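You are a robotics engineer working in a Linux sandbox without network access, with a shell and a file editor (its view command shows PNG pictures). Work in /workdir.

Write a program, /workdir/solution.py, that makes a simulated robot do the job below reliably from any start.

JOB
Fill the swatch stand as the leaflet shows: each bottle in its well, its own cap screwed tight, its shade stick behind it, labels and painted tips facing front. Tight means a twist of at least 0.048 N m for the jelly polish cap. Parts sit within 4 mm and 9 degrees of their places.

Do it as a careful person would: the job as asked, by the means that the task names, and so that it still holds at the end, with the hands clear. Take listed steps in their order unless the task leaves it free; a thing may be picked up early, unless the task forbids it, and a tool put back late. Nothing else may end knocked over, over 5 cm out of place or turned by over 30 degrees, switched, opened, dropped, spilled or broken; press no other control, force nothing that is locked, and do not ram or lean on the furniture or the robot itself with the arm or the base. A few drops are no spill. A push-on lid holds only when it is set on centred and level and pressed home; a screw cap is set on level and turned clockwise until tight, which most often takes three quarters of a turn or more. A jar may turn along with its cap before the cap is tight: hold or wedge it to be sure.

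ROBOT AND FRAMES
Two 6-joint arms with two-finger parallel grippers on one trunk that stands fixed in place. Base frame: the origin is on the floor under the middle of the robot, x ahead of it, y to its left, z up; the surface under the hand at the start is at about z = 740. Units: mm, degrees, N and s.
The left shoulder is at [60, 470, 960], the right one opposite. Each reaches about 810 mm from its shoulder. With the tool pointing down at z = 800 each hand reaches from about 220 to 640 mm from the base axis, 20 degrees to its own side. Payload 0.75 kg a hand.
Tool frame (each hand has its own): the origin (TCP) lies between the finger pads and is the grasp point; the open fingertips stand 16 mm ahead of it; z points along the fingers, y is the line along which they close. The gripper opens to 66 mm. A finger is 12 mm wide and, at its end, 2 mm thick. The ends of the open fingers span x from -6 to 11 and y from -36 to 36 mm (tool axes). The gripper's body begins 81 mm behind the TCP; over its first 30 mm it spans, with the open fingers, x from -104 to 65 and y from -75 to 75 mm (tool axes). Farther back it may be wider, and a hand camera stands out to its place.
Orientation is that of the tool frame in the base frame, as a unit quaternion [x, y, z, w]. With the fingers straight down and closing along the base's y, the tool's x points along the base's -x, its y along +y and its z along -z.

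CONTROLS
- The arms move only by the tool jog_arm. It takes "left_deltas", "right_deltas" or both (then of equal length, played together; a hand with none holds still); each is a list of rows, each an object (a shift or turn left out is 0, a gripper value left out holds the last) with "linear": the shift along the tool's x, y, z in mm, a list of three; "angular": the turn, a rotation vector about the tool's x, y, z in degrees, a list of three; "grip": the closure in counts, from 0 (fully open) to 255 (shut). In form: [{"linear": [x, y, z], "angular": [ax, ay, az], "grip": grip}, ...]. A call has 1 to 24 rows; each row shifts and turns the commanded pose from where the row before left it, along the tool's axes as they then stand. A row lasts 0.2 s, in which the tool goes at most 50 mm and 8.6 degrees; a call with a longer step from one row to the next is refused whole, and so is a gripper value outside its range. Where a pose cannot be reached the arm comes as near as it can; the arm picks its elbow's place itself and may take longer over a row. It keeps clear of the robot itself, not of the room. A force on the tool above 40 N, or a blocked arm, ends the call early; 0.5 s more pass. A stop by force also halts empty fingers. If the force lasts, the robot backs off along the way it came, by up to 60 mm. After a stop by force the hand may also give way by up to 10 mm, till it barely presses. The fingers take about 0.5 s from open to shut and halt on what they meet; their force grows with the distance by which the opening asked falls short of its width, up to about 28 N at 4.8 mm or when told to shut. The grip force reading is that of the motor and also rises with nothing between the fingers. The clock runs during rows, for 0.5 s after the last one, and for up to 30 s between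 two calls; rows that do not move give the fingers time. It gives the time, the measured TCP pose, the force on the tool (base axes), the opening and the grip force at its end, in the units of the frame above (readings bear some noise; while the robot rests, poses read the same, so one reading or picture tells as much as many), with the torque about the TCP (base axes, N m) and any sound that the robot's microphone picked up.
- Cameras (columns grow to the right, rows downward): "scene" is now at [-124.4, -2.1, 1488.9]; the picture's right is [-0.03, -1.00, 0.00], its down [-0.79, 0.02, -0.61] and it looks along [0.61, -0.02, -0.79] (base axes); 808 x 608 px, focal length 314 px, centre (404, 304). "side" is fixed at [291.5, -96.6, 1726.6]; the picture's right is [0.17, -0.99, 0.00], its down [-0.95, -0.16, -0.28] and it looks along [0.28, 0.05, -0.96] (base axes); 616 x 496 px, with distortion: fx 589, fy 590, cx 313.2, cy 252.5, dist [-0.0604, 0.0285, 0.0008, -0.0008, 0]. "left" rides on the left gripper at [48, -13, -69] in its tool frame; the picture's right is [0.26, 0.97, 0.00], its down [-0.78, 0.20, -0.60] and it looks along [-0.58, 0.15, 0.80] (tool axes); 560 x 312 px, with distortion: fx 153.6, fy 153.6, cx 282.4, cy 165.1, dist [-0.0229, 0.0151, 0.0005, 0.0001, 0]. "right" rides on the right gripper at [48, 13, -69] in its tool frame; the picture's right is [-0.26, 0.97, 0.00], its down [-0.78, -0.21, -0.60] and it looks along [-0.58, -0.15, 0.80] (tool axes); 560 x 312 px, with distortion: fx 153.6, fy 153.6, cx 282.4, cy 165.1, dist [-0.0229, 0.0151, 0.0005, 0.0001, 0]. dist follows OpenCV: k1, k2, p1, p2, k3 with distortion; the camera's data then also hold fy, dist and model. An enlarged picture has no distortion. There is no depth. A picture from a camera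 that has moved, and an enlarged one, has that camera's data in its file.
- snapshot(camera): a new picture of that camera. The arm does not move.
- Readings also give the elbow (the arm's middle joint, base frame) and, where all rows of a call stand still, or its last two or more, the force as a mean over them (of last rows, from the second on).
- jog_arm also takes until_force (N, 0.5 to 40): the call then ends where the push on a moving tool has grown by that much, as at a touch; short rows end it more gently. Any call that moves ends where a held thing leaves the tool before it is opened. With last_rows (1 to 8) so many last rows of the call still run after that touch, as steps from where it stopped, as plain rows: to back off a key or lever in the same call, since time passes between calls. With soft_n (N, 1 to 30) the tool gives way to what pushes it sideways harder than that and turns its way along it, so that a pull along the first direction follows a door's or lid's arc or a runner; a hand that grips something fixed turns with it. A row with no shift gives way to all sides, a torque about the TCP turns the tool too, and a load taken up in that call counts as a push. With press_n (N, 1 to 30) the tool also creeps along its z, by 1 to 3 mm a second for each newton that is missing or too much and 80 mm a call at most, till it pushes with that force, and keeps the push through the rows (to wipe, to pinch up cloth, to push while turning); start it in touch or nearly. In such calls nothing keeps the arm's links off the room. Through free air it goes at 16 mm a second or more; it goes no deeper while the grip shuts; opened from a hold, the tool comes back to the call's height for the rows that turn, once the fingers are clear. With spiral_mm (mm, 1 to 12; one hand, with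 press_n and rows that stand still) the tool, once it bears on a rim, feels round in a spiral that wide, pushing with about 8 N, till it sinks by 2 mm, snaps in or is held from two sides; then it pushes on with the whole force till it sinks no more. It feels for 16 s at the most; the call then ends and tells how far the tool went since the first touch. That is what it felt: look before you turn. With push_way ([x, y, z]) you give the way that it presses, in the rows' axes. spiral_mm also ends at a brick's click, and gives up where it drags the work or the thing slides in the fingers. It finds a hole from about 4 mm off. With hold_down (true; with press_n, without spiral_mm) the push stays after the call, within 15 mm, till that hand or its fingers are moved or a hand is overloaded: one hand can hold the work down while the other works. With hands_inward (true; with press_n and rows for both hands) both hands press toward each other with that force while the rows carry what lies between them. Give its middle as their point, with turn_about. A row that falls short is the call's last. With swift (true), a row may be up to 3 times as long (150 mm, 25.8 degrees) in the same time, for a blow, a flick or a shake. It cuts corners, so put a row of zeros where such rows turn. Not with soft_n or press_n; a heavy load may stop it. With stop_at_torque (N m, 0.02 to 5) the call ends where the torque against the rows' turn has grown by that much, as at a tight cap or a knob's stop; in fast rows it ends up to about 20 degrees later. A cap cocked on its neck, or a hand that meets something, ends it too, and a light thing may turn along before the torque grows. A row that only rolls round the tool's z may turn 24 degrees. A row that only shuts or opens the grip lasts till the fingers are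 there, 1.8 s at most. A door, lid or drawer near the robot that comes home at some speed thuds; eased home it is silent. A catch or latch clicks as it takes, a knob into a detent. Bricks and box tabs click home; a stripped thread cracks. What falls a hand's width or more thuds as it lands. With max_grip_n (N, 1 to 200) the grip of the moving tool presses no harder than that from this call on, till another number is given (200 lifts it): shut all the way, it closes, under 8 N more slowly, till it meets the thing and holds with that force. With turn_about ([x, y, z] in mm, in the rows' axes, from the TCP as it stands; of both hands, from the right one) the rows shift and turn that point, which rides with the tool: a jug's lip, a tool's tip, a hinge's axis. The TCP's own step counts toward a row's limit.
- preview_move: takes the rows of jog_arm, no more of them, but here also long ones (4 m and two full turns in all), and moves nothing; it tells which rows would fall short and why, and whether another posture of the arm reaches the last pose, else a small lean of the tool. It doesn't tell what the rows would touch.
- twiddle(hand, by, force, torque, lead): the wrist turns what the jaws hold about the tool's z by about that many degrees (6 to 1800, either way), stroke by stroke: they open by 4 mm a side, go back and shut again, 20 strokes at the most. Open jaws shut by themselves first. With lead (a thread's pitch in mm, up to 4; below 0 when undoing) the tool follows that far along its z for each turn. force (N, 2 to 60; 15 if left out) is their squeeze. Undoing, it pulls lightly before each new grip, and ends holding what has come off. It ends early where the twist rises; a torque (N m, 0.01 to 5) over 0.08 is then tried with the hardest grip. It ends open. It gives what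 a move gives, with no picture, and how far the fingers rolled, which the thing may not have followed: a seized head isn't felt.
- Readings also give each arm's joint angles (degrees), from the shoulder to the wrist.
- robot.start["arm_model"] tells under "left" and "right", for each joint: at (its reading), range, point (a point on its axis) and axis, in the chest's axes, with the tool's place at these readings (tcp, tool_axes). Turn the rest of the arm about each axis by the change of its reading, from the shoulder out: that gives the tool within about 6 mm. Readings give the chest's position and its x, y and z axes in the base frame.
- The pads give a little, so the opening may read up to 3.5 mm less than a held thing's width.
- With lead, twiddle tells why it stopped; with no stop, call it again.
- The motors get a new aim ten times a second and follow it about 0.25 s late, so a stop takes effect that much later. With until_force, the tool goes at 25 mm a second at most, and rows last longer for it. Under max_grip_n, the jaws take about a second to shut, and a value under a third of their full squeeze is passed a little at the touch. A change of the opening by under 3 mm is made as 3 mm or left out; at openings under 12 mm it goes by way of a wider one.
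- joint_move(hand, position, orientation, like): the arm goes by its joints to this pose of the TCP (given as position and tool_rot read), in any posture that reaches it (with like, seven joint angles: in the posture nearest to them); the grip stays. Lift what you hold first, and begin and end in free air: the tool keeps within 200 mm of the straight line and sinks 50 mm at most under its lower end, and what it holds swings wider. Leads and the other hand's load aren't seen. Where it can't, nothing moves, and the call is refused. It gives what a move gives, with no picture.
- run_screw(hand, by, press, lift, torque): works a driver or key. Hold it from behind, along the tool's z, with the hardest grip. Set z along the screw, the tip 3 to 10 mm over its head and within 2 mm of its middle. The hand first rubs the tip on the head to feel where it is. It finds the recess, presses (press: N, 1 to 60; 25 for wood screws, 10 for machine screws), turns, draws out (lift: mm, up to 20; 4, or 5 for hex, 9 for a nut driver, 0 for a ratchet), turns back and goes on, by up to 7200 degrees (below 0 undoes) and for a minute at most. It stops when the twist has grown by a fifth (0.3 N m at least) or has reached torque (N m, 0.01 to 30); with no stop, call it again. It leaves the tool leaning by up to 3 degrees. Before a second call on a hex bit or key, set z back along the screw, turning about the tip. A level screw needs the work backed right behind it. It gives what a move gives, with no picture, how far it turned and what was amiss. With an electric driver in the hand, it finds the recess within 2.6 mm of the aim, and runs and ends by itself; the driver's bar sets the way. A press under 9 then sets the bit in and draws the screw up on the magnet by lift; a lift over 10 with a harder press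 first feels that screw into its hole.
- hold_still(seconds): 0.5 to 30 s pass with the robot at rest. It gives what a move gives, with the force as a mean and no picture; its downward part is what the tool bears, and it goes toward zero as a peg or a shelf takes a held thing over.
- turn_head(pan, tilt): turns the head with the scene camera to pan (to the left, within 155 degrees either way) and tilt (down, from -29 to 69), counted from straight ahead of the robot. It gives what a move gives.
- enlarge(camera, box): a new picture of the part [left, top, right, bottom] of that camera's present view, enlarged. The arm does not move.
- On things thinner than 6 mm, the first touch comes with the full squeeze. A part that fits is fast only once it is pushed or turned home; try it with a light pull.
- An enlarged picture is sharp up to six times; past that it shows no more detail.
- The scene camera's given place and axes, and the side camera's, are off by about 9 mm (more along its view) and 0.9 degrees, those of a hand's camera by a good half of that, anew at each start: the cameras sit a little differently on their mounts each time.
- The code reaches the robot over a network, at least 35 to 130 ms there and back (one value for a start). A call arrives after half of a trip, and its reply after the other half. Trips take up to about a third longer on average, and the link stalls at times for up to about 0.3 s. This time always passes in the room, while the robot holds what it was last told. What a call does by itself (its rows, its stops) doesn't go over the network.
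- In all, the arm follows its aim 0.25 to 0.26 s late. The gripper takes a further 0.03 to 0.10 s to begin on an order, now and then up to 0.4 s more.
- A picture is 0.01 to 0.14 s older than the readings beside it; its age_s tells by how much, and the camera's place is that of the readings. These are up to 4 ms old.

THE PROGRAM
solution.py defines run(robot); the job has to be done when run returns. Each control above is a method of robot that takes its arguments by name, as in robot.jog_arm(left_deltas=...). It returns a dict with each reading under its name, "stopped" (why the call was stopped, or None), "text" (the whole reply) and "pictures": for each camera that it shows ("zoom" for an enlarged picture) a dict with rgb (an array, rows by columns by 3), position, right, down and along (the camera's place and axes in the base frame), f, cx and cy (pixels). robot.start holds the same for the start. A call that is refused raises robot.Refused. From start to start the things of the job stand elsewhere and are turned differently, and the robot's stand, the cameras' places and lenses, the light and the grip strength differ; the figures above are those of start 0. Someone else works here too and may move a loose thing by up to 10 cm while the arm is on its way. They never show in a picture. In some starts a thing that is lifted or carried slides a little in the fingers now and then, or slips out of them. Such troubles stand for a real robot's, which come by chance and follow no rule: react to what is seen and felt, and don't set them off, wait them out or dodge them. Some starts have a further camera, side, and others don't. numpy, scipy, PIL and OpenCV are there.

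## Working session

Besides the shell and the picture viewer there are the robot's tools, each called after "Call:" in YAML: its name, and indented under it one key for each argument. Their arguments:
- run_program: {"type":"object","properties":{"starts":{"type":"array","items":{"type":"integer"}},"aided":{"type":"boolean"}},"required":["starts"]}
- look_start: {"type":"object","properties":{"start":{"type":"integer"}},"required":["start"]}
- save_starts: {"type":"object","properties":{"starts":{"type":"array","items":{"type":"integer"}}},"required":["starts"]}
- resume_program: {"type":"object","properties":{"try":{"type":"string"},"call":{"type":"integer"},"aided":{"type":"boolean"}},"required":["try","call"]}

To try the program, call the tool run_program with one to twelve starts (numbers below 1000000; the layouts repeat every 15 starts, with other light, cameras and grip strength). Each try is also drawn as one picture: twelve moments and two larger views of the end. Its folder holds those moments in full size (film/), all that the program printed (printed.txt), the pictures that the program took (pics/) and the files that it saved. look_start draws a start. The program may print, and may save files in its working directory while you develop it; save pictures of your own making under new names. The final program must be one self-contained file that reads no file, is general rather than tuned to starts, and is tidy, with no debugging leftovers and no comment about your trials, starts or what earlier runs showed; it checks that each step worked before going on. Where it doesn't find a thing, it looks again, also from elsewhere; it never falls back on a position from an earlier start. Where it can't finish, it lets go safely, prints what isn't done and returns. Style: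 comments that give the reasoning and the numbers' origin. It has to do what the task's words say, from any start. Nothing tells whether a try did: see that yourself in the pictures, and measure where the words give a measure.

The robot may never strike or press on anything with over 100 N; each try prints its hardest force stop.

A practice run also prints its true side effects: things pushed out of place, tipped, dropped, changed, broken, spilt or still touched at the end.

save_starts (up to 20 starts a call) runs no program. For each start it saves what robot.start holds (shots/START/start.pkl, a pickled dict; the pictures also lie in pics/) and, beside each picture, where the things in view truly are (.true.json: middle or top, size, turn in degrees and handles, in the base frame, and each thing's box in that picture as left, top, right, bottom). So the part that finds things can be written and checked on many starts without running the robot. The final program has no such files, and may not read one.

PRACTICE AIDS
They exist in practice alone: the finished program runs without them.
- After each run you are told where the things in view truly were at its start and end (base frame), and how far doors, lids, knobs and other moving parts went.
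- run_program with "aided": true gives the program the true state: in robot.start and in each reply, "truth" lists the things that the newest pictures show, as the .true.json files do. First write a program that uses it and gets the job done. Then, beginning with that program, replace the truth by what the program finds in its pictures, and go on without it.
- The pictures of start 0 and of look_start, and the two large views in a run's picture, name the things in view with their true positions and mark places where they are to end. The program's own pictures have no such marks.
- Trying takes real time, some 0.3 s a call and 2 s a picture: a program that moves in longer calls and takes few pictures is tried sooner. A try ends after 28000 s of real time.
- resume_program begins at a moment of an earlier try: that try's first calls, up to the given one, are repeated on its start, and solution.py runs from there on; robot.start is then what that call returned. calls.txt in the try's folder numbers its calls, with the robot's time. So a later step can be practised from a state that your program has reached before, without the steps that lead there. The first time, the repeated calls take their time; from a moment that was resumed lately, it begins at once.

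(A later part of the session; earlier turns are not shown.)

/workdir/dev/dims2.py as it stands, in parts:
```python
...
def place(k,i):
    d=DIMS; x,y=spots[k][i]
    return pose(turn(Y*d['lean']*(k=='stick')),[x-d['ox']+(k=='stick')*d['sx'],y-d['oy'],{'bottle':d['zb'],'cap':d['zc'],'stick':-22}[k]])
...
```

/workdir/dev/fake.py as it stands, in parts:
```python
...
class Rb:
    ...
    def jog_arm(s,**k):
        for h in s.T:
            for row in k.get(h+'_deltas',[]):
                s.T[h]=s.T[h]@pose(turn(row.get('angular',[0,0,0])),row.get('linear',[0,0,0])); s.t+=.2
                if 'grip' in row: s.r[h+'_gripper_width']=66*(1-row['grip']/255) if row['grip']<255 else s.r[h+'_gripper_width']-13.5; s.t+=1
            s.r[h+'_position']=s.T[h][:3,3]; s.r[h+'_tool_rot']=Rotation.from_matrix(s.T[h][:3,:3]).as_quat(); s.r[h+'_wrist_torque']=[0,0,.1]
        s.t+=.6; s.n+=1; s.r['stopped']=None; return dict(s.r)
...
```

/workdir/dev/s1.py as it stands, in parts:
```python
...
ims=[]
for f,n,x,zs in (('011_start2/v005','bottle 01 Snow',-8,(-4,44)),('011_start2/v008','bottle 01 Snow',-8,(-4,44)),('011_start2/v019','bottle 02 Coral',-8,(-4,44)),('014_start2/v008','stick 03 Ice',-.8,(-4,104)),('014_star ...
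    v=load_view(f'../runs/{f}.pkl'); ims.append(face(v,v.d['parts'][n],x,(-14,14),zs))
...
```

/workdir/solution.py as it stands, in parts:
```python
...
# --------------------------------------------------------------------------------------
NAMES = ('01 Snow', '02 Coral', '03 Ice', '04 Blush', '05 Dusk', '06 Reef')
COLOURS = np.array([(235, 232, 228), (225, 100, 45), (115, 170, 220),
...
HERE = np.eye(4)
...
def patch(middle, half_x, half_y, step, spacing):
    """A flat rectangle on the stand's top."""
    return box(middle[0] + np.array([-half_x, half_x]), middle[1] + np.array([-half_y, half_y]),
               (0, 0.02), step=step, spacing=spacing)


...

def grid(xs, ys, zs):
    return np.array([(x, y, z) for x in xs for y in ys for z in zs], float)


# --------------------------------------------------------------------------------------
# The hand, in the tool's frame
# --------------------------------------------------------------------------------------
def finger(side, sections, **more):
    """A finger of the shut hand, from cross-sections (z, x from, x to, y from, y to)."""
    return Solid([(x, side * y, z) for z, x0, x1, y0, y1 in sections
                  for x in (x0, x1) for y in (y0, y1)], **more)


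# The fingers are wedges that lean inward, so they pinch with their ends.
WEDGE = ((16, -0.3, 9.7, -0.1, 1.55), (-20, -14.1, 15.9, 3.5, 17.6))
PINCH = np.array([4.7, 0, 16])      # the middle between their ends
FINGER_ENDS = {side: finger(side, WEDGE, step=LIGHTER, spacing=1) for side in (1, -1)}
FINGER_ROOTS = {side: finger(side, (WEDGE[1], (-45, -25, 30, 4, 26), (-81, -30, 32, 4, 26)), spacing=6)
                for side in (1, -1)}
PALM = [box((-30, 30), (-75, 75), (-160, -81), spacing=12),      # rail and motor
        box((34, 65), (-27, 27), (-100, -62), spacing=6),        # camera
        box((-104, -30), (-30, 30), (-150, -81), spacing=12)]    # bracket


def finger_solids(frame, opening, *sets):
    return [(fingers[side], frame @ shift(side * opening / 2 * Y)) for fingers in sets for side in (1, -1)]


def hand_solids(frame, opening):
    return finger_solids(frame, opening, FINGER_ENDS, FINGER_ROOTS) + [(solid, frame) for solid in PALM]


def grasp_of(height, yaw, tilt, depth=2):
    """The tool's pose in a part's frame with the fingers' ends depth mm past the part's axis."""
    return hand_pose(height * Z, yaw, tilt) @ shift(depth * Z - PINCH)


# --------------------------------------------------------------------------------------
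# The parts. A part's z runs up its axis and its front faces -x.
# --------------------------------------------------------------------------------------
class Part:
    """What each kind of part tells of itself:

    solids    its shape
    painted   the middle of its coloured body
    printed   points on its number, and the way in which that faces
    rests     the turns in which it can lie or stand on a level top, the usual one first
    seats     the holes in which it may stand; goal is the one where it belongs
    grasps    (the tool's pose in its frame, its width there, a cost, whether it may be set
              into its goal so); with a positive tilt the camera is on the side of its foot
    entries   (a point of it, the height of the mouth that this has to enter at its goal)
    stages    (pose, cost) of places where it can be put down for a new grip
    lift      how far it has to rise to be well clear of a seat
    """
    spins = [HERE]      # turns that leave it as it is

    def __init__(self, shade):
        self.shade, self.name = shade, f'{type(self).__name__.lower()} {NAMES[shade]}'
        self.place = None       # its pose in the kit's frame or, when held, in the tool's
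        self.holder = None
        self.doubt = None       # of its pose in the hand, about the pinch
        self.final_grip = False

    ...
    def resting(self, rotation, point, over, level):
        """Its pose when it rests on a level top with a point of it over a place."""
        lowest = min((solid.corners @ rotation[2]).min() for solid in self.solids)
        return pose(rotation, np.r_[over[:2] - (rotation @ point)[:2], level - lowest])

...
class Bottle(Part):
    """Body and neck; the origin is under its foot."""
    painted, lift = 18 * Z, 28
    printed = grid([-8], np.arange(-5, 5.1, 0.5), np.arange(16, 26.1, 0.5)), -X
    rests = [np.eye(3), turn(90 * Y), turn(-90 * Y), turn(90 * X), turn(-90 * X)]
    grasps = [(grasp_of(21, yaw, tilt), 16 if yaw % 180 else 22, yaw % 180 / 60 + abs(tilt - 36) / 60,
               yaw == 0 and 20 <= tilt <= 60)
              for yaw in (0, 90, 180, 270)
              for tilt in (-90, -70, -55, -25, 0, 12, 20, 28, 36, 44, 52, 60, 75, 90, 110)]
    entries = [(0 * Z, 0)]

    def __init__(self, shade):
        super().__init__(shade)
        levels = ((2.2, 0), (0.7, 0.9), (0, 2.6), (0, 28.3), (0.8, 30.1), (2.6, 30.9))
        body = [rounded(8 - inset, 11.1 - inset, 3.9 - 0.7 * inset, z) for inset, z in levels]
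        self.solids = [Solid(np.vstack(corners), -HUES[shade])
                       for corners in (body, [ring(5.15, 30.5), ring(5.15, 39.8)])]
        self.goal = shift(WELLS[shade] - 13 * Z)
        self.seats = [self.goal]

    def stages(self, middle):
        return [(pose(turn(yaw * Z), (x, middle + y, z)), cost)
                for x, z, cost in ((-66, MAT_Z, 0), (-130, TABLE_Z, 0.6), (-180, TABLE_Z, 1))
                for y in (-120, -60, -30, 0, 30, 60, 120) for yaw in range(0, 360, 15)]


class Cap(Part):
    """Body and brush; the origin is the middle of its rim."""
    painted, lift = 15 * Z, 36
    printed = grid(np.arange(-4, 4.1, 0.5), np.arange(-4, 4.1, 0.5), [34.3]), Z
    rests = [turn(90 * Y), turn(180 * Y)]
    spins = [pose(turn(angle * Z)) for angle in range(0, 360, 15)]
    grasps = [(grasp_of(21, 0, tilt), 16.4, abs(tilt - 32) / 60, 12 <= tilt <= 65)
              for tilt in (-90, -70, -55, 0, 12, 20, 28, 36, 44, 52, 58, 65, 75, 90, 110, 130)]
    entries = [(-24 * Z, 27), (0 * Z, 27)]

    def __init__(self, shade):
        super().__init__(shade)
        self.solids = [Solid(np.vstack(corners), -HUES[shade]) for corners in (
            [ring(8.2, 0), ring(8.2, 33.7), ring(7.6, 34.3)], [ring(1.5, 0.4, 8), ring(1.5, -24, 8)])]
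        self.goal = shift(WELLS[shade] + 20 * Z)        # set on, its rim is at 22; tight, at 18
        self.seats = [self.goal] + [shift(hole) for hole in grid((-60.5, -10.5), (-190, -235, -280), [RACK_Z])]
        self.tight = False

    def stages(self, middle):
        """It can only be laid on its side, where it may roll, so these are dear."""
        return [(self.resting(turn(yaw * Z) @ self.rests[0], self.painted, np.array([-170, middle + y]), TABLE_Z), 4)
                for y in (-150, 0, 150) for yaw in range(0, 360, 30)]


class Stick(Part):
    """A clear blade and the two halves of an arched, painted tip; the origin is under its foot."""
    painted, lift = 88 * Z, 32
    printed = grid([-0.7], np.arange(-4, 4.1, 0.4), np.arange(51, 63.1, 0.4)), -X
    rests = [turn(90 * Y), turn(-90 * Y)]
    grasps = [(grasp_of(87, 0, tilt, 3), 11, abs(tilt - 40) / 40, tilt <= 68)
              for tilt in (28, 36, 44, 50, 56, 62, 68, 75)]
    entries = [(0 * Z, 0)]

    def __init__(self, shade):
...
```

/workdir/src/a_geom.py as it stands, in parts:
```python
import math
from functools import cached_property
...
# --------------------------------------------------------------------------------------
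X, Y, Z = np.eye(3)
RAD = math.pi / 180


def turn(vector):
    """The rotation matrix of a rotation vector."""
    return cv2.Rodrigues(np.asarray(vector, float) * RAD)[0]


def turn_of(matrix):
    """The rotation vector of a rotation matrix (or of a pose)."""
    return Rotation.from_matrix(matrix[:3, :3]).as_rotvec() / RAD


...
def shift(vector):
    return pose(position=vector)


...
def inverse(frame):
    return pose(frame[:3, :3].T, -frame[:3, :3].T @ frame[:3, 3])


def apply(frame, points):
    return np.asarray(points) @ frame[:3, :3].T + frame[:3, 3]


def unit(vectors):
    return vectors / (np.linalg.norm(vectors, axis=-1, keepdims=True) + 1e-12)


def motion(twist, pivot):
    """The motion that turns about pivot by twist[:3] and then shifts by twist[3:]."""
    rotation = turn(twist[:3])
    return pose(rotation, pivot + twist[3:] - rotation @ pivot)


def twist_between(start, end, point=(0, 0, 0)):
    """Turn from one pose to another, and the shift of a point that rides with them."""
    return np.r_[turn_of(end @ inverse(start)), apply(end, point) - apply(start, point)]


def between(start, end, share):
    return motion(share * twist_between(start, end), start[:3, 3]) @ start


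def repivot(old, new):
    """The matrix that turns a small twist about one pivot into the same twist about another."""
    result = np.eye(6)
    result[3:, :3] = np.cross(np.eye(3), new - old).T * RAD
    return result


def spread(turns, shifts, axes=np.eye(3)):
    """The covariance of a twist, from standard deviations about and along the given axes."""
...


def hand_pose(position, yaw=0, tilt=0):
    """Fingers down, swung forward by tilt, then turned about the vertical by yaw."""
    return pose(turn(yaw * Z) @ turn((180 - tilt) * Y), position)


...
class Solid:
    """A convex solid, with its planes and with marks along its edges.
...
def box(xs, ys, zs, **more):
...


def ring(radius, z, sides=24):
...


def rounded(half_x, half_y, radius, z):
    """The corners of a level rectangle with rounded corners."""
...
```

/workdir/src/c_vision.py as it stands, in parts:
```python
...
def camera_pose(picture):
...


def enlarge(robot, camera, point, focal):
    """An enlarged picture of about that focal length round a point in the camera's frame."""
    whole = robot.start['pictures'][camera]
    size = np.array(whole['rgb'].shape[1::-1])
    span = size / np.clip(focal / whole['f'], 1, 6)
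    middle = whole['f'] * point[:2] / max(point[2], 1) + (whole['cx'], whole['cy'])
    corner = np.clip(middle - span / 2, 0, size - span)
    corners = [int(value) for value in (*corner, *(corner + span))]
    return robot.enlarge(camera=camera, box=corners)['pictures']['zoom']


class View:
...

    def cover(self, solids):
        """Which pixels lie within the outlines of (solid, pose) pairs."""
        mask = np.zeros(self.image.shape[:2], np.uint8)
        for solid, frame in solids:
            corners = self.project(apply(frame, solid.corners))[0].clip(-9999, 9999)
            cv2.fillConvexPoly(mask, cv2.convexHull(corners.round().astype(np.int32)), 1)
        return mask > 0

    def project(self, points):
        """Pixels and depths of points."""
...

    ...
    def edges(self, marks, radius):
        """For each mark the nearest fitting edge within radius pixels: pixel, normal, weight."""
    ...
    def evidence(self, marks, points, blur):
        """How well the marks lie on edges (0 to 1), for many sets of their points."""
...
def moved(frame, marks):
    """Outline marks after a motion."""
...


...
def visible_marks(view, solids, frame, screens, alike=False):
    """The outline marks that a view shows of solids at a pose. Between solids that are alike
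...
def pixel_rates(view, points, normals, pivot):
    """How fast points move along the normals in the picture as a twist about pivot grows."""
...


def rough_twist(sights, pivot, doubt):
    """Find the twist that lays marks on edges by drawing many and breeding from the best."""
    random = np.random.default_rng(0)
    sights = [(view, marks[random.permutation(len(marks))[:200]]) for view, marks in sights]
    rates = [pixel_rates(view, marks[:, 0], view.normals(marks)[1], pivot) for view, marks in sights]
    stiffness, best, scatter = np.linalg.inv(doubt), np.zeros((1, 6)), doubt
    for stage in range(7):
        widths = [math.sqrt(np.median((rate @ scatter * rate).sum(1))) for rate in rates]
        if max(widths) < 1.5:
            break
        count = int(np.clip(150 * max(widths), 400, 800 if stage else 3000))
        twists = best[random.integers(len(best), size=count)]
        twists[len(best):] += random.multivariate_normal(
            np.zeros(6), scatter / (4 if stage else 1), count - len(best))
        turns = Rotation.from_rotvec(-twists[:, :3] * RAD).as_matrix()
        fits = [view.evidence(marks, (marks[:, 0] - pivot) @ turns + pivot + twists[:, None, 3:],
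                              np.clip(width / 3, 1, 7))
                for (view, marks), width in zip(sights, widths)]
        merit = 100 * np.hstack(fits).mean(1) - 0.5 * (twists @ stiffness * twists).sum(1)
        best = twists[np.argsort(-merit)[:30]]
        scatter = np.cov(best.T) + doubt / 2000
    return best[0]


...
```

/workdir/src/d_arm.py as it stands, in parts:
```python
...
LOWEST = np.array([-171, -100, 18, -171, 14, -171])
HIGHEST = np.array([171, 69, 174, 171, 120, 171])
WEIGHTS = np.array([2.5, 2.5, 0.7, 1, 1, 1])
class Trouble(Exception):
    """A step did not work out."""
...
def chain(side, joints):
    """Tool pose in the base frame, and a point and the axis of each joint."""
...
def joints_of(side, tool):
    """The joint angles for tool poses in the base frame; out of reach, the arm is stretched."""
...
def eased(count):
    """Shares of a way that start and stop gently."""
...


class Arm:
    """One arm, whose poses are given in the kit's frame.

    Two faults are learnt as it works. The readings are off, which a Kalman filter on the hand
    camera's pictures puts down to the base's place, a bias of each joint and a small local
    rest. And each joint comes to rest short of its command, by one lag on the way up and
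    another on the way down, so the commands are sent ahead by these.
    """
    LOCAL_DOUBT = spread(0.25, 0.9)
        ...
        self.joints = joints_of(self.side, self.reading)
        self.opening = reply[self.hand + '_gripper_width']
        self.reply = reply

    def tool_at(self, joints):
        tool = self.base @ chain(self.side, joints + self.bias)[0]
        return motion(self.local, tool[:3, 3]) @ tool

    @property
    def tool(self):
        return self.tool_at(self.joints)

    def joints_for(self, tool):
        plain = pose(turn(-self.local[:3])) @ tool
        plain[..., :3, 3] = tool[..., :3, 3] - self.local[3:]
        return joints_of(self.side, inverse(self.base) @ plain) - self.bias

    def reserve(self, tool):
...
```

```bash
cd /workdir; cp -r src src_old016; rm src/b_model.py
python - <<'E'
s=open('/workdir/src/a_geom.py').read()
s=s.replace("X, Y, Z = np.eye(3)\n","X, Y, Z = np.eye(3)\nHERE = np.eye(4)\n")
s=s.replace('''def hand_pose(''','''def yaw_of(frame):
    return math.atan2(frame[1, 0], frame[0, 0]) / RAD


def hand_pose(''')
s+='''

def grid(xs, ys, zs):
    return np.array(list(product(xs, ys, zs)), float)


def gap(movers, fixed, least=25):
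    """The least distance between two lists of (solid, pose); below zero where they overlap."""
    middles = np.array([apply(frame, solid.middle) for solid, frame in fixed])
    radii = np.array([solid.radius for solid, _ in fixed])
    for solid, frame in movers:
        apart = np.linalg.norm(middles - apply(frame, solid.middle), axis=1) - radii - solid.radius
        for k in np.flatnonzero(apart < least):
            other, relative = fixed[k][0], inverse(fixed[k][1]) @ frame
            distance = other.distance(apply(relative, solid.points)).min()
            if distance < least + 20:       # else no edge of the other can come nearer
                least = min(least, distance, solid.distance(apply(inverse(relative), other.points)).min())
    return least


# --------------------------------------------------------------------------------------
# Bodies: everything whose pose is learnt from pictures
# --------------------------------------------------------------------------------------
class Belief:
    """The poses of all bodies and the covariance of all their errors, as one Kalman filter.

    A picture only shows how a body lies to a camera. Whether it was the body, the hand or the
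    arm's joints that were off is decided by how sure each of them was.
    """
    pose = HERE     # it bears the bodies that stand on their own

    def __init__(self):
        self.belief, self.bodies, self.doubt = self, [], np.zeros((0, 0))

    def rates(self, pivot):
        return np.zeros((6, len(self.doubt)))

    def refresh(self):
        for body in self.bodies:
            body.refresh()

    def correct(self, change):
        for body in self.bodies:
            body.correct(change[body.span])
        self.refresh()

    def save(self):
        return self.doubt.copy(), [(body.bearer, body.place) for body in self.bodies]

    def restore(self, saved):
        self.doubt = saved[0].copy()
        for body, state in zip(self.bodies, saved[1]):
            body.bearer, body.place = state
        self.refresh()


class Body:
    """It rides at a place on its bearer, and has six of the belief's unknowns: a twist in its own
    frame. Without a bearer its pose is not known."""
    solids, middle = [], np.zeros(3)

    def __init__(self, bearer, place=HERE):
        self.belief, self.bearer, self.place = bearer.belief, bearer, place
        self.span = slice(len(self.belief.doubt), len(self.belief.doubt) + 6)
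        self.belief.doubt = np.pad(self.belief.doubt, (0, 6))
        self.belief.bodies.append(self)
        self.refresh()

    @property
    def shapes(self):
        return [(solid, self.pose) for solid in self.solids] if self.bearer else []

    def refresh(self):
        self.pose = self.bearer.pose @ self.place if self.bearer else None

    def correct(self, change):
        self.place = self.place @ pose(turn(change[:3]), change[3:])

    def own_rates(self, pivot):
        return repivot(self.pose[:3, 3], pivot) @ np.kron(np.eye(2), self.pose[:3, :3])

    def rates(self, pivot):
        """Its twist about pivot for a unit change of each of the belief's unknowns."""
        rates = self.bearer.rates(pivot)
        rates[:, self.span] = self.own_rates(pivot)
        return rates

    def loosen(self, doubt, pivot=None):
        """Add to the doubt of its place the covariance of a twist about pivot, or about its middle."""
        back = np.linalg.inv(self.own_rates(apply(self.pose, self.middle) if pivot is None else pivot))
        self.belief.doubt[self.span, self.span] += back @ doubt @ back.T

    def scale_doubt(self, factor):
        self.belief.doubt[self.span] *= factor
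        self.belief.doubt[:, self.span] *= factor

    def move_to(self, bearer, frame=HERE):
        """Give it a new bearer and pose, as yet without doubt."""
        self.bearer, self.place = bearer, inverse(bearer.pose) @ frame if bearer else HERE
        self.scale_doubt(0)
        self.belief.refresh()
'''
open('/workdir/src/a_geom.py','w').write(s)
E
cat > src/b_model.py <<'E'


# --------------------------------------------------------------------------------------
# The kit, measured in enlarged pictures. All work is done in the frame in which the kit is
# first seen: its origin is the middle of the row of wells on the stand's top, x points to the
# back, y to the left.
# --------------------------------------------------------------------------------------
NAMES = ('01 Snow', '02 Coral', '03 Ice', '04 Blush', '05 Dusk', '06 Reef')
COLOURS = np.array([(235, 232, 228), (225, 100, 45), (115, 170, 220),
                    (220, 115, 160), (115, 60, 175), (25, 140, 120)], float)
# The colours less their grey. Beside a coloured part its hue fades; beside a white one any
# edge counts.
HUES = unit(COLOURS - COLOURS.mean(1, keepdims=True)) * (np.arange(6) > 0)[:, None]
LIGHTER, DARKER = np.ones(3), -np.ones(3)
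TABLE_Z, MAT_Z, MAT_FRONT = -32.0, -24.0, -95.0
WELLS = [np.array([0, 46 * (2.5 - i), 0]) for i in range(6)]
SLOTS = [well + 44.7 * X for well in WELLS]
LEAFLET = box((145, 400), (-450, 450), (TABLE_Z, 330), spacing=500)     # it stands somewhere in here
PLATFORM = box((-300, 230), (-700, 700), (600, 850), spacing=500)       # the robot's, in the base frame


def patch(middle, half_x, half_y, step, spacing):
    """A flat rectangle on the stand's top."""
    return box(middle[0] + np.array([-half_x, half_x]), middle[1] + np.array([-half_y, half_y]),
               (0, 0.02), step=step, spacing=spacing)


def sliding(angle, distance):
    """The doubt of a thing that may have slid on a level top."""
    return spread((0, 0, angle), (distance, distance, 0))


class Block(Body):
    """A box that bears things, with patches on its top. All but the table lie loose."""

    def __init__(self, bearer, solid, patches=()):
        super().__init__(bearer)
        self.solids, self.patches = [solid], list(patches)
        self.middle, self.top = solid.middle, solid.corners[:, 2].max()

    def marks(self, view, screens):
        return visible_marks(view, self.solids + self.patches, self.pose, screens)

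    def is_under(self, point):
        return self.solids[0].distance(np.r_[apply(inverse(self.pose), point)[:2], self.middle[2]]) < 0


class Kit:
    def __init__(self, belief):
        self.table = Block(belief, box((-400, 400), (-900, 900), (TABLE_Z - 50, TABLE_Z), spacing=500))
        self.mat = Block(belief, box((MAT_FRONT, 124.7), (-309.7, 309.7), (TABLE_Z, MAT_Z), step=LIGHTER, spacing=6))
        bars = [patch(well - 26.2 * X, 1.75, 18.95, (50, 60, 80) - colour, 3) for well, colour in zip(WELLS, COLOURS)]
        holes = ([patch(well, 8.7, 11.75, LIGHTER, 3) for well in WELLS]
                 + [patch(slot, 1.65, 5.75, LIGHTER, 2) for slot in SLOTS])
        self.stand = Block(self.mat, box((-30.4, 60.85), (-141.8, 141.8), (MAT_Z, 0), spacing=4), bars + holes)
        self.rack = Block(self.mat, box((-78, 7.9), (-298.2, -172.4), (MAT_Z, 5.7), step=DARKER, spacing=3))
        self.holders = [Block(self.mat, box((74.8, 96.6), (side * 178.4, side * 298), (MAT_Z, -5.2),
                                            step=DARKER, spacing=3)) for side in (1, -1)]
        self.loose = [self.mat, self.stand, self.rack] + self.holders
        self.blocks = [self.table] + self.loose

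    def block_under(self, point):
        return max((block for block in self.blocks if block.is_under(point)),
                   key=lambda block: block.top, default=self.table)


# --------------------------------------------------------------------------------------
# The hand, in the tool's frame
# --------------------------------------------------------------------------------------
def finger(side, sections, **more):
    """A finger of the shut hand, from cross-sections (z, x from, x to, y from, y to)."""
    return Solid([(x, side * y, z) for z, x0, x1, y0, y1 in sections
                  for x in (x0, x1) for y in (y0, y1)], **more)


# The fingers are wedges that lean inward, so they pinch with their ends.
WEDGE = ((16, -0.3, 9.7, -0.1, 1.55), (-20, -14.1, 15.9, 3.5, 17.6))
PINCH = np.array([4.7, 0, 16])      # the middle between their ends
FINGER_ENDS = {side: finger(side, WEDGE, step=LIGHTER, spacing=1) for side in (1, -1)}
FINGER_ROOTS = {side: finger(side, (WEDGE[1], (-45, -25, 30, 4, 26), (-81, -30, 32, 4, 26)), spacing=6)
                for side in (1, -1)}
PALM = [box((-30, 30), (-75, 75), (-160, -81), spacing=12),      # rail and motor
        box((34, 65), (-27, 27), (-100, -62), spacing=6),        # camera
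        box((-104, -30), (-30, 30), (-150, -81), spacing=12)]    # bracket


def finger_shapes(frame, opening, *sets):
    return [(fingers[side], frame @ shift(side * opening / 2 * Y)) for fingers in sets for side in (1, -1)]


def hand_shapes(frame, opening):
    return finger_shapes(frame, opening, FINGER_ENDS, FINGER_ROOTS) + [(solid, frame) for solid in PALM]


def grasp_of(height, yaw, tilt, depth=2):
    """The tool's pose in a part's frame with the fingers' ends depth mm past the part's axis."""
    return hand_pose(height * Z, yaw, tilt) @ shift(depth * Z - PINCH)


# --------------------------------------------------------------------------------------
# The parts. A part's z runs up its axis and its front faces -x.
# --------------------------------------------------------------------------------------
Grasp = namedtuple('Grasp', 'tool width cost final')    # final: the part can be set into its goal so


class Part(Body):
    """What each kind of part tells of itself:

    solids    its shape; the last painted_count of them have its colour
    middle    its centre of mass; painted is the middle of its colour
    printed   points on its number, and the way in which that faces
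    rests     the turns in which it can lie or stand on a level top, the usual one first
    seats     (block, place) of the holes in which it may stand, its goal first; play is the
              doubt of its pose in one
    grasps    with a positive tilt the camera is on the side of its foot
    entries   (a point of it, the height of the mouth that this has to enter at its goal)
    wipe      where along x it is pressed down on such a mouth, one after the other
    stages    (place on the mat, cost) where it can be put down for a new grip
    lift      how far it has to rise to be well clear of a seat
    """
    spins = [HERE]      # turns that leave it as it is
    wipe = [0]

    def __init__(self, kit, shade):
        super().__init__(kit.table)
        self.move_to(None)
        self.kit, self.shade, self.name = kit, shade, f'{type(self).__name__.lower()} {NAMES[shade]}'
        self.final_grip = False

    @property
    def seat_poses(self):
        return [block.pose @ place for block, place in self.seats]

    @property
    def goal(self):
        return self.seat_poses[0]

    @property
    def at_rest(self):
        return isinstance(self.bearer, Block)

    def marks(self, view, screens):
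        return visible_marks(view, self.solids, self.pose, screens, True)

    def resting(self, rotation, point, over, level):
        """Its pose when it rests on a level top with a point of it over a place."""
        lowest = min((solid.corners @ rotation[2]).min() for solid in self.solids)
        return pose(rotation, np.r_[over[:2] - (rotation @ point)[:2], level - lowest])

    def fits_seat(self, frame, seat):
        """Whether a pose is one in a seat. There it can't be more than a little out of true."""
        miss = inverse(seat) @ frame
        askew = min(np.linalg.norm(turn_of(miss @ spin)) for spin in self.spins)
        return askew < 15 and np.linalg.norm(miss[:3, 3] * (1, 1, 0.6)) < 4

    def is_at(self, seat):
        return self.at_rest and self.fits_seat(self.pose, seat)

    def lay(self, frame, slack=1.0):
        """Take it to be at rest at about this pose: in a seat, or else on whatever is under it."""
        for (block, _), seat in zip(self.seats, self.seat_poses):
            if self.fits_seat(frame, seat):
                self.move_to(block, seat)
                return self.loosen(self.play, seat[:3, 3])
        over, rotation = apply(frame, self.middle), frame[:3, :3]
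        up = max(((rest @ spin[:3, :3])[2] for rest in self.rests for spin in self.spins), key=rotation[2].dot)
        level = Rotation.align_vectors([Z], [rotation @ up])[0].as_matrix() @ rotation
        block, lean = self.kit.block_under(over), 0.5 if up[2] > 0.9 else 1.5
        self.move_to(block, self.resting(level, self.middle, over, block.top))
        self.loosen(spread((lean, lean, 7), (3, 3, 0.5)) * slack ** 2)


class Bottle(Part):
    """Body and neck; the origin is under its foot."""
    middle, painted, painted_count, lift = 16 * Z, 18 * Z, 2, 28
    printed = grid([-8], np.arange(-5, 5.1, 0.5), np.arange(16, 26.1, 0.5)), -X
    rests = [np.eye(3), turn(90 * Y), turn(-90 * Y), turn(90 * X), turn(-90 * X)]
    play = spread((1, 1, 4), (0.7, 0.7, 0.3))
    grasps = [Grasp(grasp_of(21, yaw, tilt), 16 if yaw % 180 else 22, yaw % 180 / 60 + abs(tilt - 36) / 60,
                    yaw == 0 and 20 <= tilt <= 60)
              for yaw in (0, 90, 180, 270)
              for tilt in (-90, -70, -55, -25, 0, 12, 20, 28, 36, 44, 52, 60, 75, 90, 110)]
    entries = [(0 * Z, 0)]

    def __init__(self, kit, shade):
        super().__init__(kit, shade)
        levels = ((2.2, 0), (0.7, 0.9), (0, 2.6), (0, 28.3), (0.8, 30.1), (2.6, 30.9))
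        body = [rounded(8 - inset, 11.1 - inset, 3.9 - 0.7 * inset, z) for inset, z in levels]
        self.solids = [Solid(np.vstack(corners), -HUES[shade])
                       for corners in (body, [ring(5.15, 30.5), ring(5.15, 39.8)])]
        self.seats = [(kit.stand, shift(WELLS[shade] - 13 * Z))]

    def stages(self, middle):
        return [(pose(turn(yaw * Z), (x, middle + y, z)), cost)
                for x, z, cost in ((-66, MAT_Z, 0), (-130, TABLE_Z, 0.6), (-180, TABLE_Z, 1))
                for y in (-120, -60, -30, 0, 30, 60, 120) for yaw in range(0, 360, 15)]


class Cap(Part):
    """Body and brush; the origin is the middle of its rim."""
    middle, painted, painted_count, lift = 15 * Z, 15 * Z, 2, 36
    printed = grid(np.arange(-4, 4.1, 0.5), np.arange(-4, 4.1, 0.5), [34.3]), Z
    rests = [turn(90 * Y), turn(180 * Y)]
    spins = [pose(turn(angle * Z)) for angle in range(0, 360, 15)]
    play = spread((1.5, 1.5, 0.1), (1.2, 1.2, 1.5))
    grasps = [Grasp(grasp_of(21, 0, tilt), 16.4, abs(tilt - 32) / 60, 12 <= tilt <= 65)
              for tilt in (-90, -70, -55, 0, 12, 20, 28, 36, 44, 52, 58, 65, 75, 90, 110, 130)]
    entries = [(-24 * Z, 27), (0 * Z, 27)]

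    def __init__(self, kit, shade, bottle):
        super().__init__(kit, shade)
        self.solids = [Solid(np.vstack(corners), -HUES[shade]) for corners in (
            [ring(8.2, 0), ring(8.2, 33.7), ring(7.6, 34.3)], [ring(1.5, 0.4, 8), ring(1.5, -24, 8)])]
        # Set on, its rim is at 22; tight, at 18.
        self.seats = [(kit.stand, shift(WELLS[shade] + 20 * Z))] + [
            (kit.rack, shift(hole)) for hole in grid((-60.5, -10.5), (-190, -235, -280), [kit.rack.top])]
        self.bottle, self.tight = bottle, False

    @property
    def goal(self):
        """It follows the bottle's neck, since the bottle has play in its well."""
        seat = self.seat_poses[0]
        if self.bottle.is_at(self.bottle.goal):
            seat[:2, 3] = apply(self.bottle.pose, 40 * Z)[:2]
        return seat

    def stages(self, middle):
        """It can only be laid on its side, where it may roll, so these are dear."""
        return [(self.resting(turn(yaw * Z) @ self.rests[0], self.middle, np.array([-170, middle + y]), TABLE_Z), 4)
                for y in (-150, 0, 150) for yaw in range(0, 360, 30)]


class Stick(Part):
    """A clear blade and the two halves of an arched, painted tip; the origin is under its foot."""
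    middle, painted, painted_count, lift = 47 * Z, 88 * Z, 2, 28
    printed = grid([-0.7], np.arange(-4, 4.1, 0.4), np.arange(51, 63.1, 0.4)), -X
    rests = [turn(90 * Y), turn(-90 * Y)]
    play = spread((1.2, 2.5, 3), (0.6, 0.5, 0.4))
    # Held any higher, its foot is out of the camera's view.
    grasps = [Grasp(grasp_of(69, 0, tilt, 3), 10.3, abs(tilt - 40) / 40, tilt <= 68)
              for tilt in (28, 36, 44, 50, 56, 62, 68, 75)]
    entries = [(0 * Z, 0)]
    wipe = [-2, -0.7, 0.6, 1.9, 3.2]

    def __init__(self, kit, shade):
        super().__init__(kit, shade)
        # Only the foot and the tip show where it is lengthwise, so they get the most marks.
        blade = [Solid([(x, side * y, z) for x in (-0.7, 0.7) for side in (1, -1) for y, z in edge], spacing=spacing)
                 for edge, spacing in ((((3.7, 0), (5.15, 1.6), (5.15, 5)), 0.6),
                                       (((5.15, 2), (5.15, 73.5), (2.5, 78)), 2))]
        arch = ((-1.5, -0.3, 76.3), (-1.2, 2, 76.6), (-0.1, 4.2, 77.8), (0.9, 5.4, 79.7))
        halves = [[(x + d, side * y, z) for x, y, low in arch for d in (0, 0.5) for z in (low, 100.5)]
                  for side in (1, -1)]
        self.solids = blade + [Solid(half, -HUES[shade], 0.8) for half in halves]
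        # In the holders the sticks lean forward by their play.
        self.seats = [(kit.stand, shift(SLOTS[shade] - 18 * Z))] + [
            (holder, pose(turn(-2.3 * Y), (84.3, side * y, -22)))
            for holder, side in zip(kit.holders, (1, -1)) for y in (195, 238, 281)]

    def stages(self, middle):
        """It is laid face up on the mat with its upper part over the front edge, where the
        fingers can reach round it. Its centre of mass stays 11 mm inside of that edge."""
        return [(pose(turn(yaw * Z) @ self.rests[0], (MAT_FRONT, middle + y, MAT_Z + 0.7)) @ shift(-58 * Z), 0)
                for y in range(-60, 61, 15) for yaw in (145, 155, 165, 195, 205, 215)]
E
sed -i 's/^import math$/import math\nfrom collections import namedtuple/' src/a_geom.py
python - <<'E'
s=open('/workdir/src/c_vision.py').read()
a=s.index('def enlarge('); b=s.index('    @property\n    def pixels')
s=s[:a]+'''class Camera(Body):
    """grey is the colour of the bare table in it, by which its cast and brightness are evened out."""
    TABLE_GREY = 150

    def __init__(self, robot, name, bearer, place):
        super().__init__(bearer, place)
        self.robot, self.name, self.grey = robot, name, self.TABLE_GREY

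    def look(self, focal=0, points=None):
        """A view of that focal length round points, or a wider one if it takes that to show them."""
        whole = self.robot.start['pictures'][self.name]
        size = np.array(whole['rgb'].shape[1::-1])
        local = Z[None] if points is None else apply(inverse(self.pose), points)
        pixels = (whole['f'] * local[:, :2] / local[:, 2:].clip(1) + (whole['cx'], whole['cy'])).clip(0, size)
        span = size / np.clip(min(focal / whole['f'], *(size / (np.ptp(pixels, axis=0) + 1))), 1, 6)
        corner = np.clip((pixels.min(0) + pixels.max(0) - span) / 2, 0, size - span)
        corners = [int(value) for value in (*corner, *(corner + span))]
        return View(self.robot.enlarge(camera=self.name, box=corners)['pictures']['zoom'], self)


class View:
    """An enlarged picture; these have no distortion. It is good for as long as its camera stays."""

    def __init__(self, picture, camera):
        self.picture, self.camera = picture, camera
        self.image = (picture['rgb'] * (camera.TABLE_GREY / camera.grey)).astype(np.float32)
        self.size = np.array(self.image.shape[1::-1])
        self.focal = picture['f']
        self.centre = np.array([picture['cx'], picture['cy']]) - 0.5    # pixel middles

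    @property
    def pose(self):
        return self.camera.pose

'''+s[b:]
s=s.replace("def cover(self, solids):","def cover(self, shapes):").replace("for solid, frame in solids:\n            corners","for solid, frame in shapes:\n            corners")
a=s.index('def rough_twist(')
s=s[:a]+'''def sweep(view, marks, middle, reach):
    """The level motion that lays marks best on edges, of all within reach mm and 30 degrees."""
    marks = marks[::1 + len(marks) // 250]
    steps = np.linspace(-reach, reach, 71)
    places, best = grid(steps, steps, [0]), (-1, None)
    for yaw in range(-30, 31, 2):
        turned = motion(np.r_[yaw * Z, 0 * Z], middle)
        fits = view.evidence(moved(turned, marks), apply(turned, marks[:, 0]) + places[:, None], 2.5).mean(1)
        if fits.max() > best[0]:
            best = fits.max(), shift(places[fits.argmax()]) @ turned
    return best[1]


def rough_twist(view, marks, pivot, doubt):
    """Find the twist that lays marks on edges by drawing many and breeding from the best."""
    random = np.random.default_rng(0)
    marks = marks[random.permutation(len(marks))[:200]]
    rates = pixel_rates(view, marks[:, 0], view.normals(marks)[1], pivot)
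    stiffness, best, scatter = np.linalg.inv(doubt), np.zeros((1, 6)), doubt
    for stage in range(7):
        width = math.sqrt(np.percentile((rates @ scatter * rates).sum(1), 75))      # in pixels
        if width < 1.5:
            break
        count = int(np.clip(150 * width, 400, 800 if stage else 3000))
        twists = best[random.integers(len(best), size=count)]
        twists[len(best):] += random.multivariate_normal(
            np.zeros(6), scatter / (4 if stage else 1), count - len(best), check_valid='ignore')
        turns = Rotation.from_rotvec(-twists[:, :3] * RAD).as_matrix()
        fits = view.evidence(marks, (marks[:, 0] - pivot) @ turns + pivot + twists[:, None, 3:],
                             np.clip(width / 3, 1, 7))
        merit = min(len(marks), 100) * fits.mean(1) - 0.5 * (twists @ stiffness * twists).sum(1)
        best = twists[np.argsort(-merit)[:30]]
        scatter = np.cov(best.T) + doubt / 2000
    return best[0]


def align(view, marks_at, pivot, doubt):
    """Move a model onto the edges in a view.

    marks_at(twist) gives the model's visible marks after a twist about pivot, whose covariance is
    doubt. Gives the twist, its new covariance and the share of the marks that then lie on edges.
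    """
    twist, stiffness = np.zeros(6), np.linalg.inv(doubt)
    for radius in (None, 5, 3, 2):
        marks = marks_at(twist)
        if len(marks) < 8:
            return np.zeros(6), doubt, 0.0
        if not radius:
            twist = rough_twist(view, marks, pivot, doubt)
            continue
        unmoved = apply(inverse(motion(twist, pivot)), marks[:, 0])
        found, normals, clarity = view.edges(marks, radius)
        for _ in range(4):
            points = apply(motion(twist, pivot), unmoved)
            rates = pixel_rates(view, points, normals, pivot + twist[3:])
            misses = ((found - view.project(points)[0]) * normals).sum(1)
            # Cauchy weights shut out false edges; neighbouring marks share their errors, so
            # each counts as good to one pixel only.
            weights = clarity / (1 + (4 * misses / radius) ** 2)
            covariance = np.linalg.inv(rates.T * weights @ rates + stiffness)
            twist = twist + covariance @ (rates.T @ (weights * misses) - stiffness @ twist)
    return twist, covariance, float(np.mean((clarity > 0.1) & (abs(misses) < 1.2)))
'''
open('/workdir/src/c_vision.py','w').write(s)

s=open('/workdir/src/d_arm.py').read()
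a=s.index('class Arm:')
s=s[:a]+'''class Hand(Body):
    """Its place on the wrist is what the joints' biases leave unexplained. That changes with the
    posture, so it fades as the arm moves on."""
    DOUBT = spread(0.25, 0.9)
    middle, opening = PINCH, 66

    def marks(self, view, screens):
        marks = np.concatenate([visible_marks(view, [solid], frame, [])
                                for solid, frame in finger_shapes(self.pose, self.opening, FINGER_ENDS)])
        return marks[apply(inverse(self.pose), marks[:, 0])[:, 2] > -19]

    def fade(self, kept):
        self.place = between(HERE, self.place, kept)
        self.scale_doubt(kept)
        self.loosen((1 - kept ** 2) * self.DOUBT)
        self.belief.refresh()


class Arm(Body):
    """One arm. As a body it is the wrist, and its place is the bias of each joint's reading.

    Friction and weight make each joint come to rest off its command, by one lag on the way up
    and another on the way down (measured in free air), so the commands are sent ahead by these.
    """
    LAGS_UP = np.array([-0.15, -0.65, -0.35, -0.15, -0.2, -0.12])
    LAGS_DOWN = np.array([0.15, 1.0, 0.65, 0.15, 0.2, 0.12])
    SHOULDER_SAG = np.array([0, 1.1, 0, 0, 0, 0])               # more on the way down, times its sine
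    SMALLEST = np.array([0.03, 0.03, 0.06, 0.2, 0.1, 0.3])      # steps of about 0.3 mm at the fingers

    def __init__(self, robot, belief, name):
        self.robot, self.name, self.side = robot, name, 1 if name == 'left' else -1
        self.joints, self.ways = np.zeros(6), np.ones(6)
        super().__init__(Body(belief), np.zeros(6))
        self.base, self.hand = self.bearer, Hand(self)
        belief.doubt[self.span, self.span] = np.diag(np.array([0.3, 1, 1.2, 3, 2, 2.5]) ** 2)
        self.read(robot.start)
        self.hand.fade(0)
        self.aim = self.reading                 # the commanded pose, in the base frame
        self.camera = Camera(robot, name, self.hand, inverse(self.reading) @ camera_pose(robot.start['pictures'][name]))
        self.parked = joints_of(self.side, hand_pose((300, self.side * 400, 1000)))

    def refresh(self):
        tool, self.points, self.axes = chain(self.side, self.joints + self.place)
        self.pose = self.bearer.pose @ tool

    def correct(self, change):
        self.place = self.place + change

    def own_rates(self, pivot):
        points, axes = apply(self.base.pose, self.points), self.axes @ self.base.pose[:3, :3].T
        return np.c_[axes, np.cross(axes, pivot - points) * RAD].T

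    def read(self, reply):
        self.reading = pose(Rotation.from_quat(reply[self.name + '_tool_rot']).as_matrix(),
                            reply[self.name + '_position'])
        self.joints = joints_of(self.side, self.reading)
        self.hand.opening = reply[self.name + '_gripper_width']
        self.torque = np.array(reply[self.name + '_wrist_torque'])
        self.belief.refresh()

    @property
    def tool(self):
        return self.hand.pose

    @property
    def load(self):
        return next((body for body in self.belief.bodies if body.bearer is self.hand and body.solids), None)

    def tool_at(self, joints):
        return self.base.pose @ chain(self.side, joints + self.place)[0] @ self.hand.place

    def joints_for(self, tool):
        return joints_of(self.side, inverse(self.base.pose) @ tool @ inverse(self.hand.place)) - self.place

    def reserve(self, tool):
        """How far all joints stay within their ranges at tool poses."""
        joints = self.joints_for(tool)
        return (WEIGHTS * np.minimum(joints - LOWEST, HIGHEST - joints)).min(-1)

    # ---- moving
    def rows_to(self, aim):
        """Rows that take the command to aim, within a row's limits of 50 mm and 8.6 degrees."""
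        twist, rows = twist_between(self.aim, aim), []
        count = math.ceil(max(np.linalg.norm(twist[:3]) / 8, np.linalg.norm(twist[3:]) / 48, 1e-6))
        for k in range(count):
            goal = between(self.aim, aim, 1 / (count - k))
            step, self.aim = inverse(self.aim) @ goal, goal
            rows.append({'linear': step[:3, 3].tolist(), 'angular': turn_of(step).tolist()})
        return rows

    def jog(self, rows, **options):
        for first in range(0, len(rows), 24):
            before = self.joints
            reply = self.robot.jog_arm(**{self.name + '_deltas': rows[first:first + 24]}, **options)
            self.read(reply)
            self.hand.fade(math.exp(-0.03 - np.linalg.norm(self.joints - before) / 60))
            if reply['stopped']:
                self.aim = self.reading
                raise Trouble(f'the {self.name} arm was {reply["stopped"]}')

    def command_for(self, joints):
        down = self.LAGS_DOWN + self.SHOULDER_SAG * math.sin(joints[1] * RAD)
        return chain(self.side, joints - np.where(self.ways > 0, self.LAGS_UP, down))[0]

    def follow(self, path, free=True):
        """Go through joint angles, a row for each. After a move in free air the next one is
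        reckoned from where the arm has got to, so that errors of the lags don't add up."""
        rows, passed = [], self.joints
        for joints in np.clip(path, LOWEST - 2, HIGHEST):
            moving = abs(joints - passed) > self.SMALLEST
            self.ways, passed = np.where(moving, joints - passed, self.ways), np.where(moving, joints, passed)
            rows += self.rows_to(self.command_for(joints))
        self.jog(rows + [{}])
        if free:
            self.aim = self.command_for(self.joints)

    def swing(self, *stops):
        """Go from one set of joint angles to the next, at up to 150 mm and 35 degrees a second."""
        path = [self.joints]
        for joints in stops:
            start = path[-1]
            distance = np.linalg.norm(twist_between(self.tool_at(start), self.tool_at(joints))[3:])
            count = 2 + int(max(distance / 20, abs(joints - start).max() / 4.5))
            path += [start + share * (joints - start) for share in eased(count)]
        self.follow(path[1:])

    def line(self, tool, stride=6.0, free=True, start=None):
        """Go straight to a pose, by about stride mm a row."""
        start = self.tool if start is None else start
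        twist = twist_between(start, tool)
        count = 2 + int(max(np.linalg.norm(twist[3:]) / stride, np.linalg.norm(twist[:3]) / 4))
        self.follow([self.joints_for(between(start, tool, share)) for share in eased(count)], free)

    def settle(self, tool, point=PINCH, tolerance=1.0, tries=3):
        """Correct till a point of the hand is within tolerance sideways (twice that in height)."""
        for _ in range(tries):
            miss = twist_between(self.tool, tool, point)
            askew = np.linalg.norm(miss[:3]) > 1.2
            if not askew and np.linalg.norm(miss[3:] * (1, 1, 0.5)) < tolerance:
                break
            self.line(tool if askew else shift(miss[3:]) @ self.tool)

    def open_to(self, width):
        if abs(width - self.hand.opening) > 2:
            self.jog([{'grip': round(255 * (1 - min(width, 66) / 66))}])

    def shut(self, force):
        self.jog([{'grip': 255}], max_grip_n=force)
'''
open('/workdir/src/d_arm.py','w').write(s)
E
```

```text
(no output)
```

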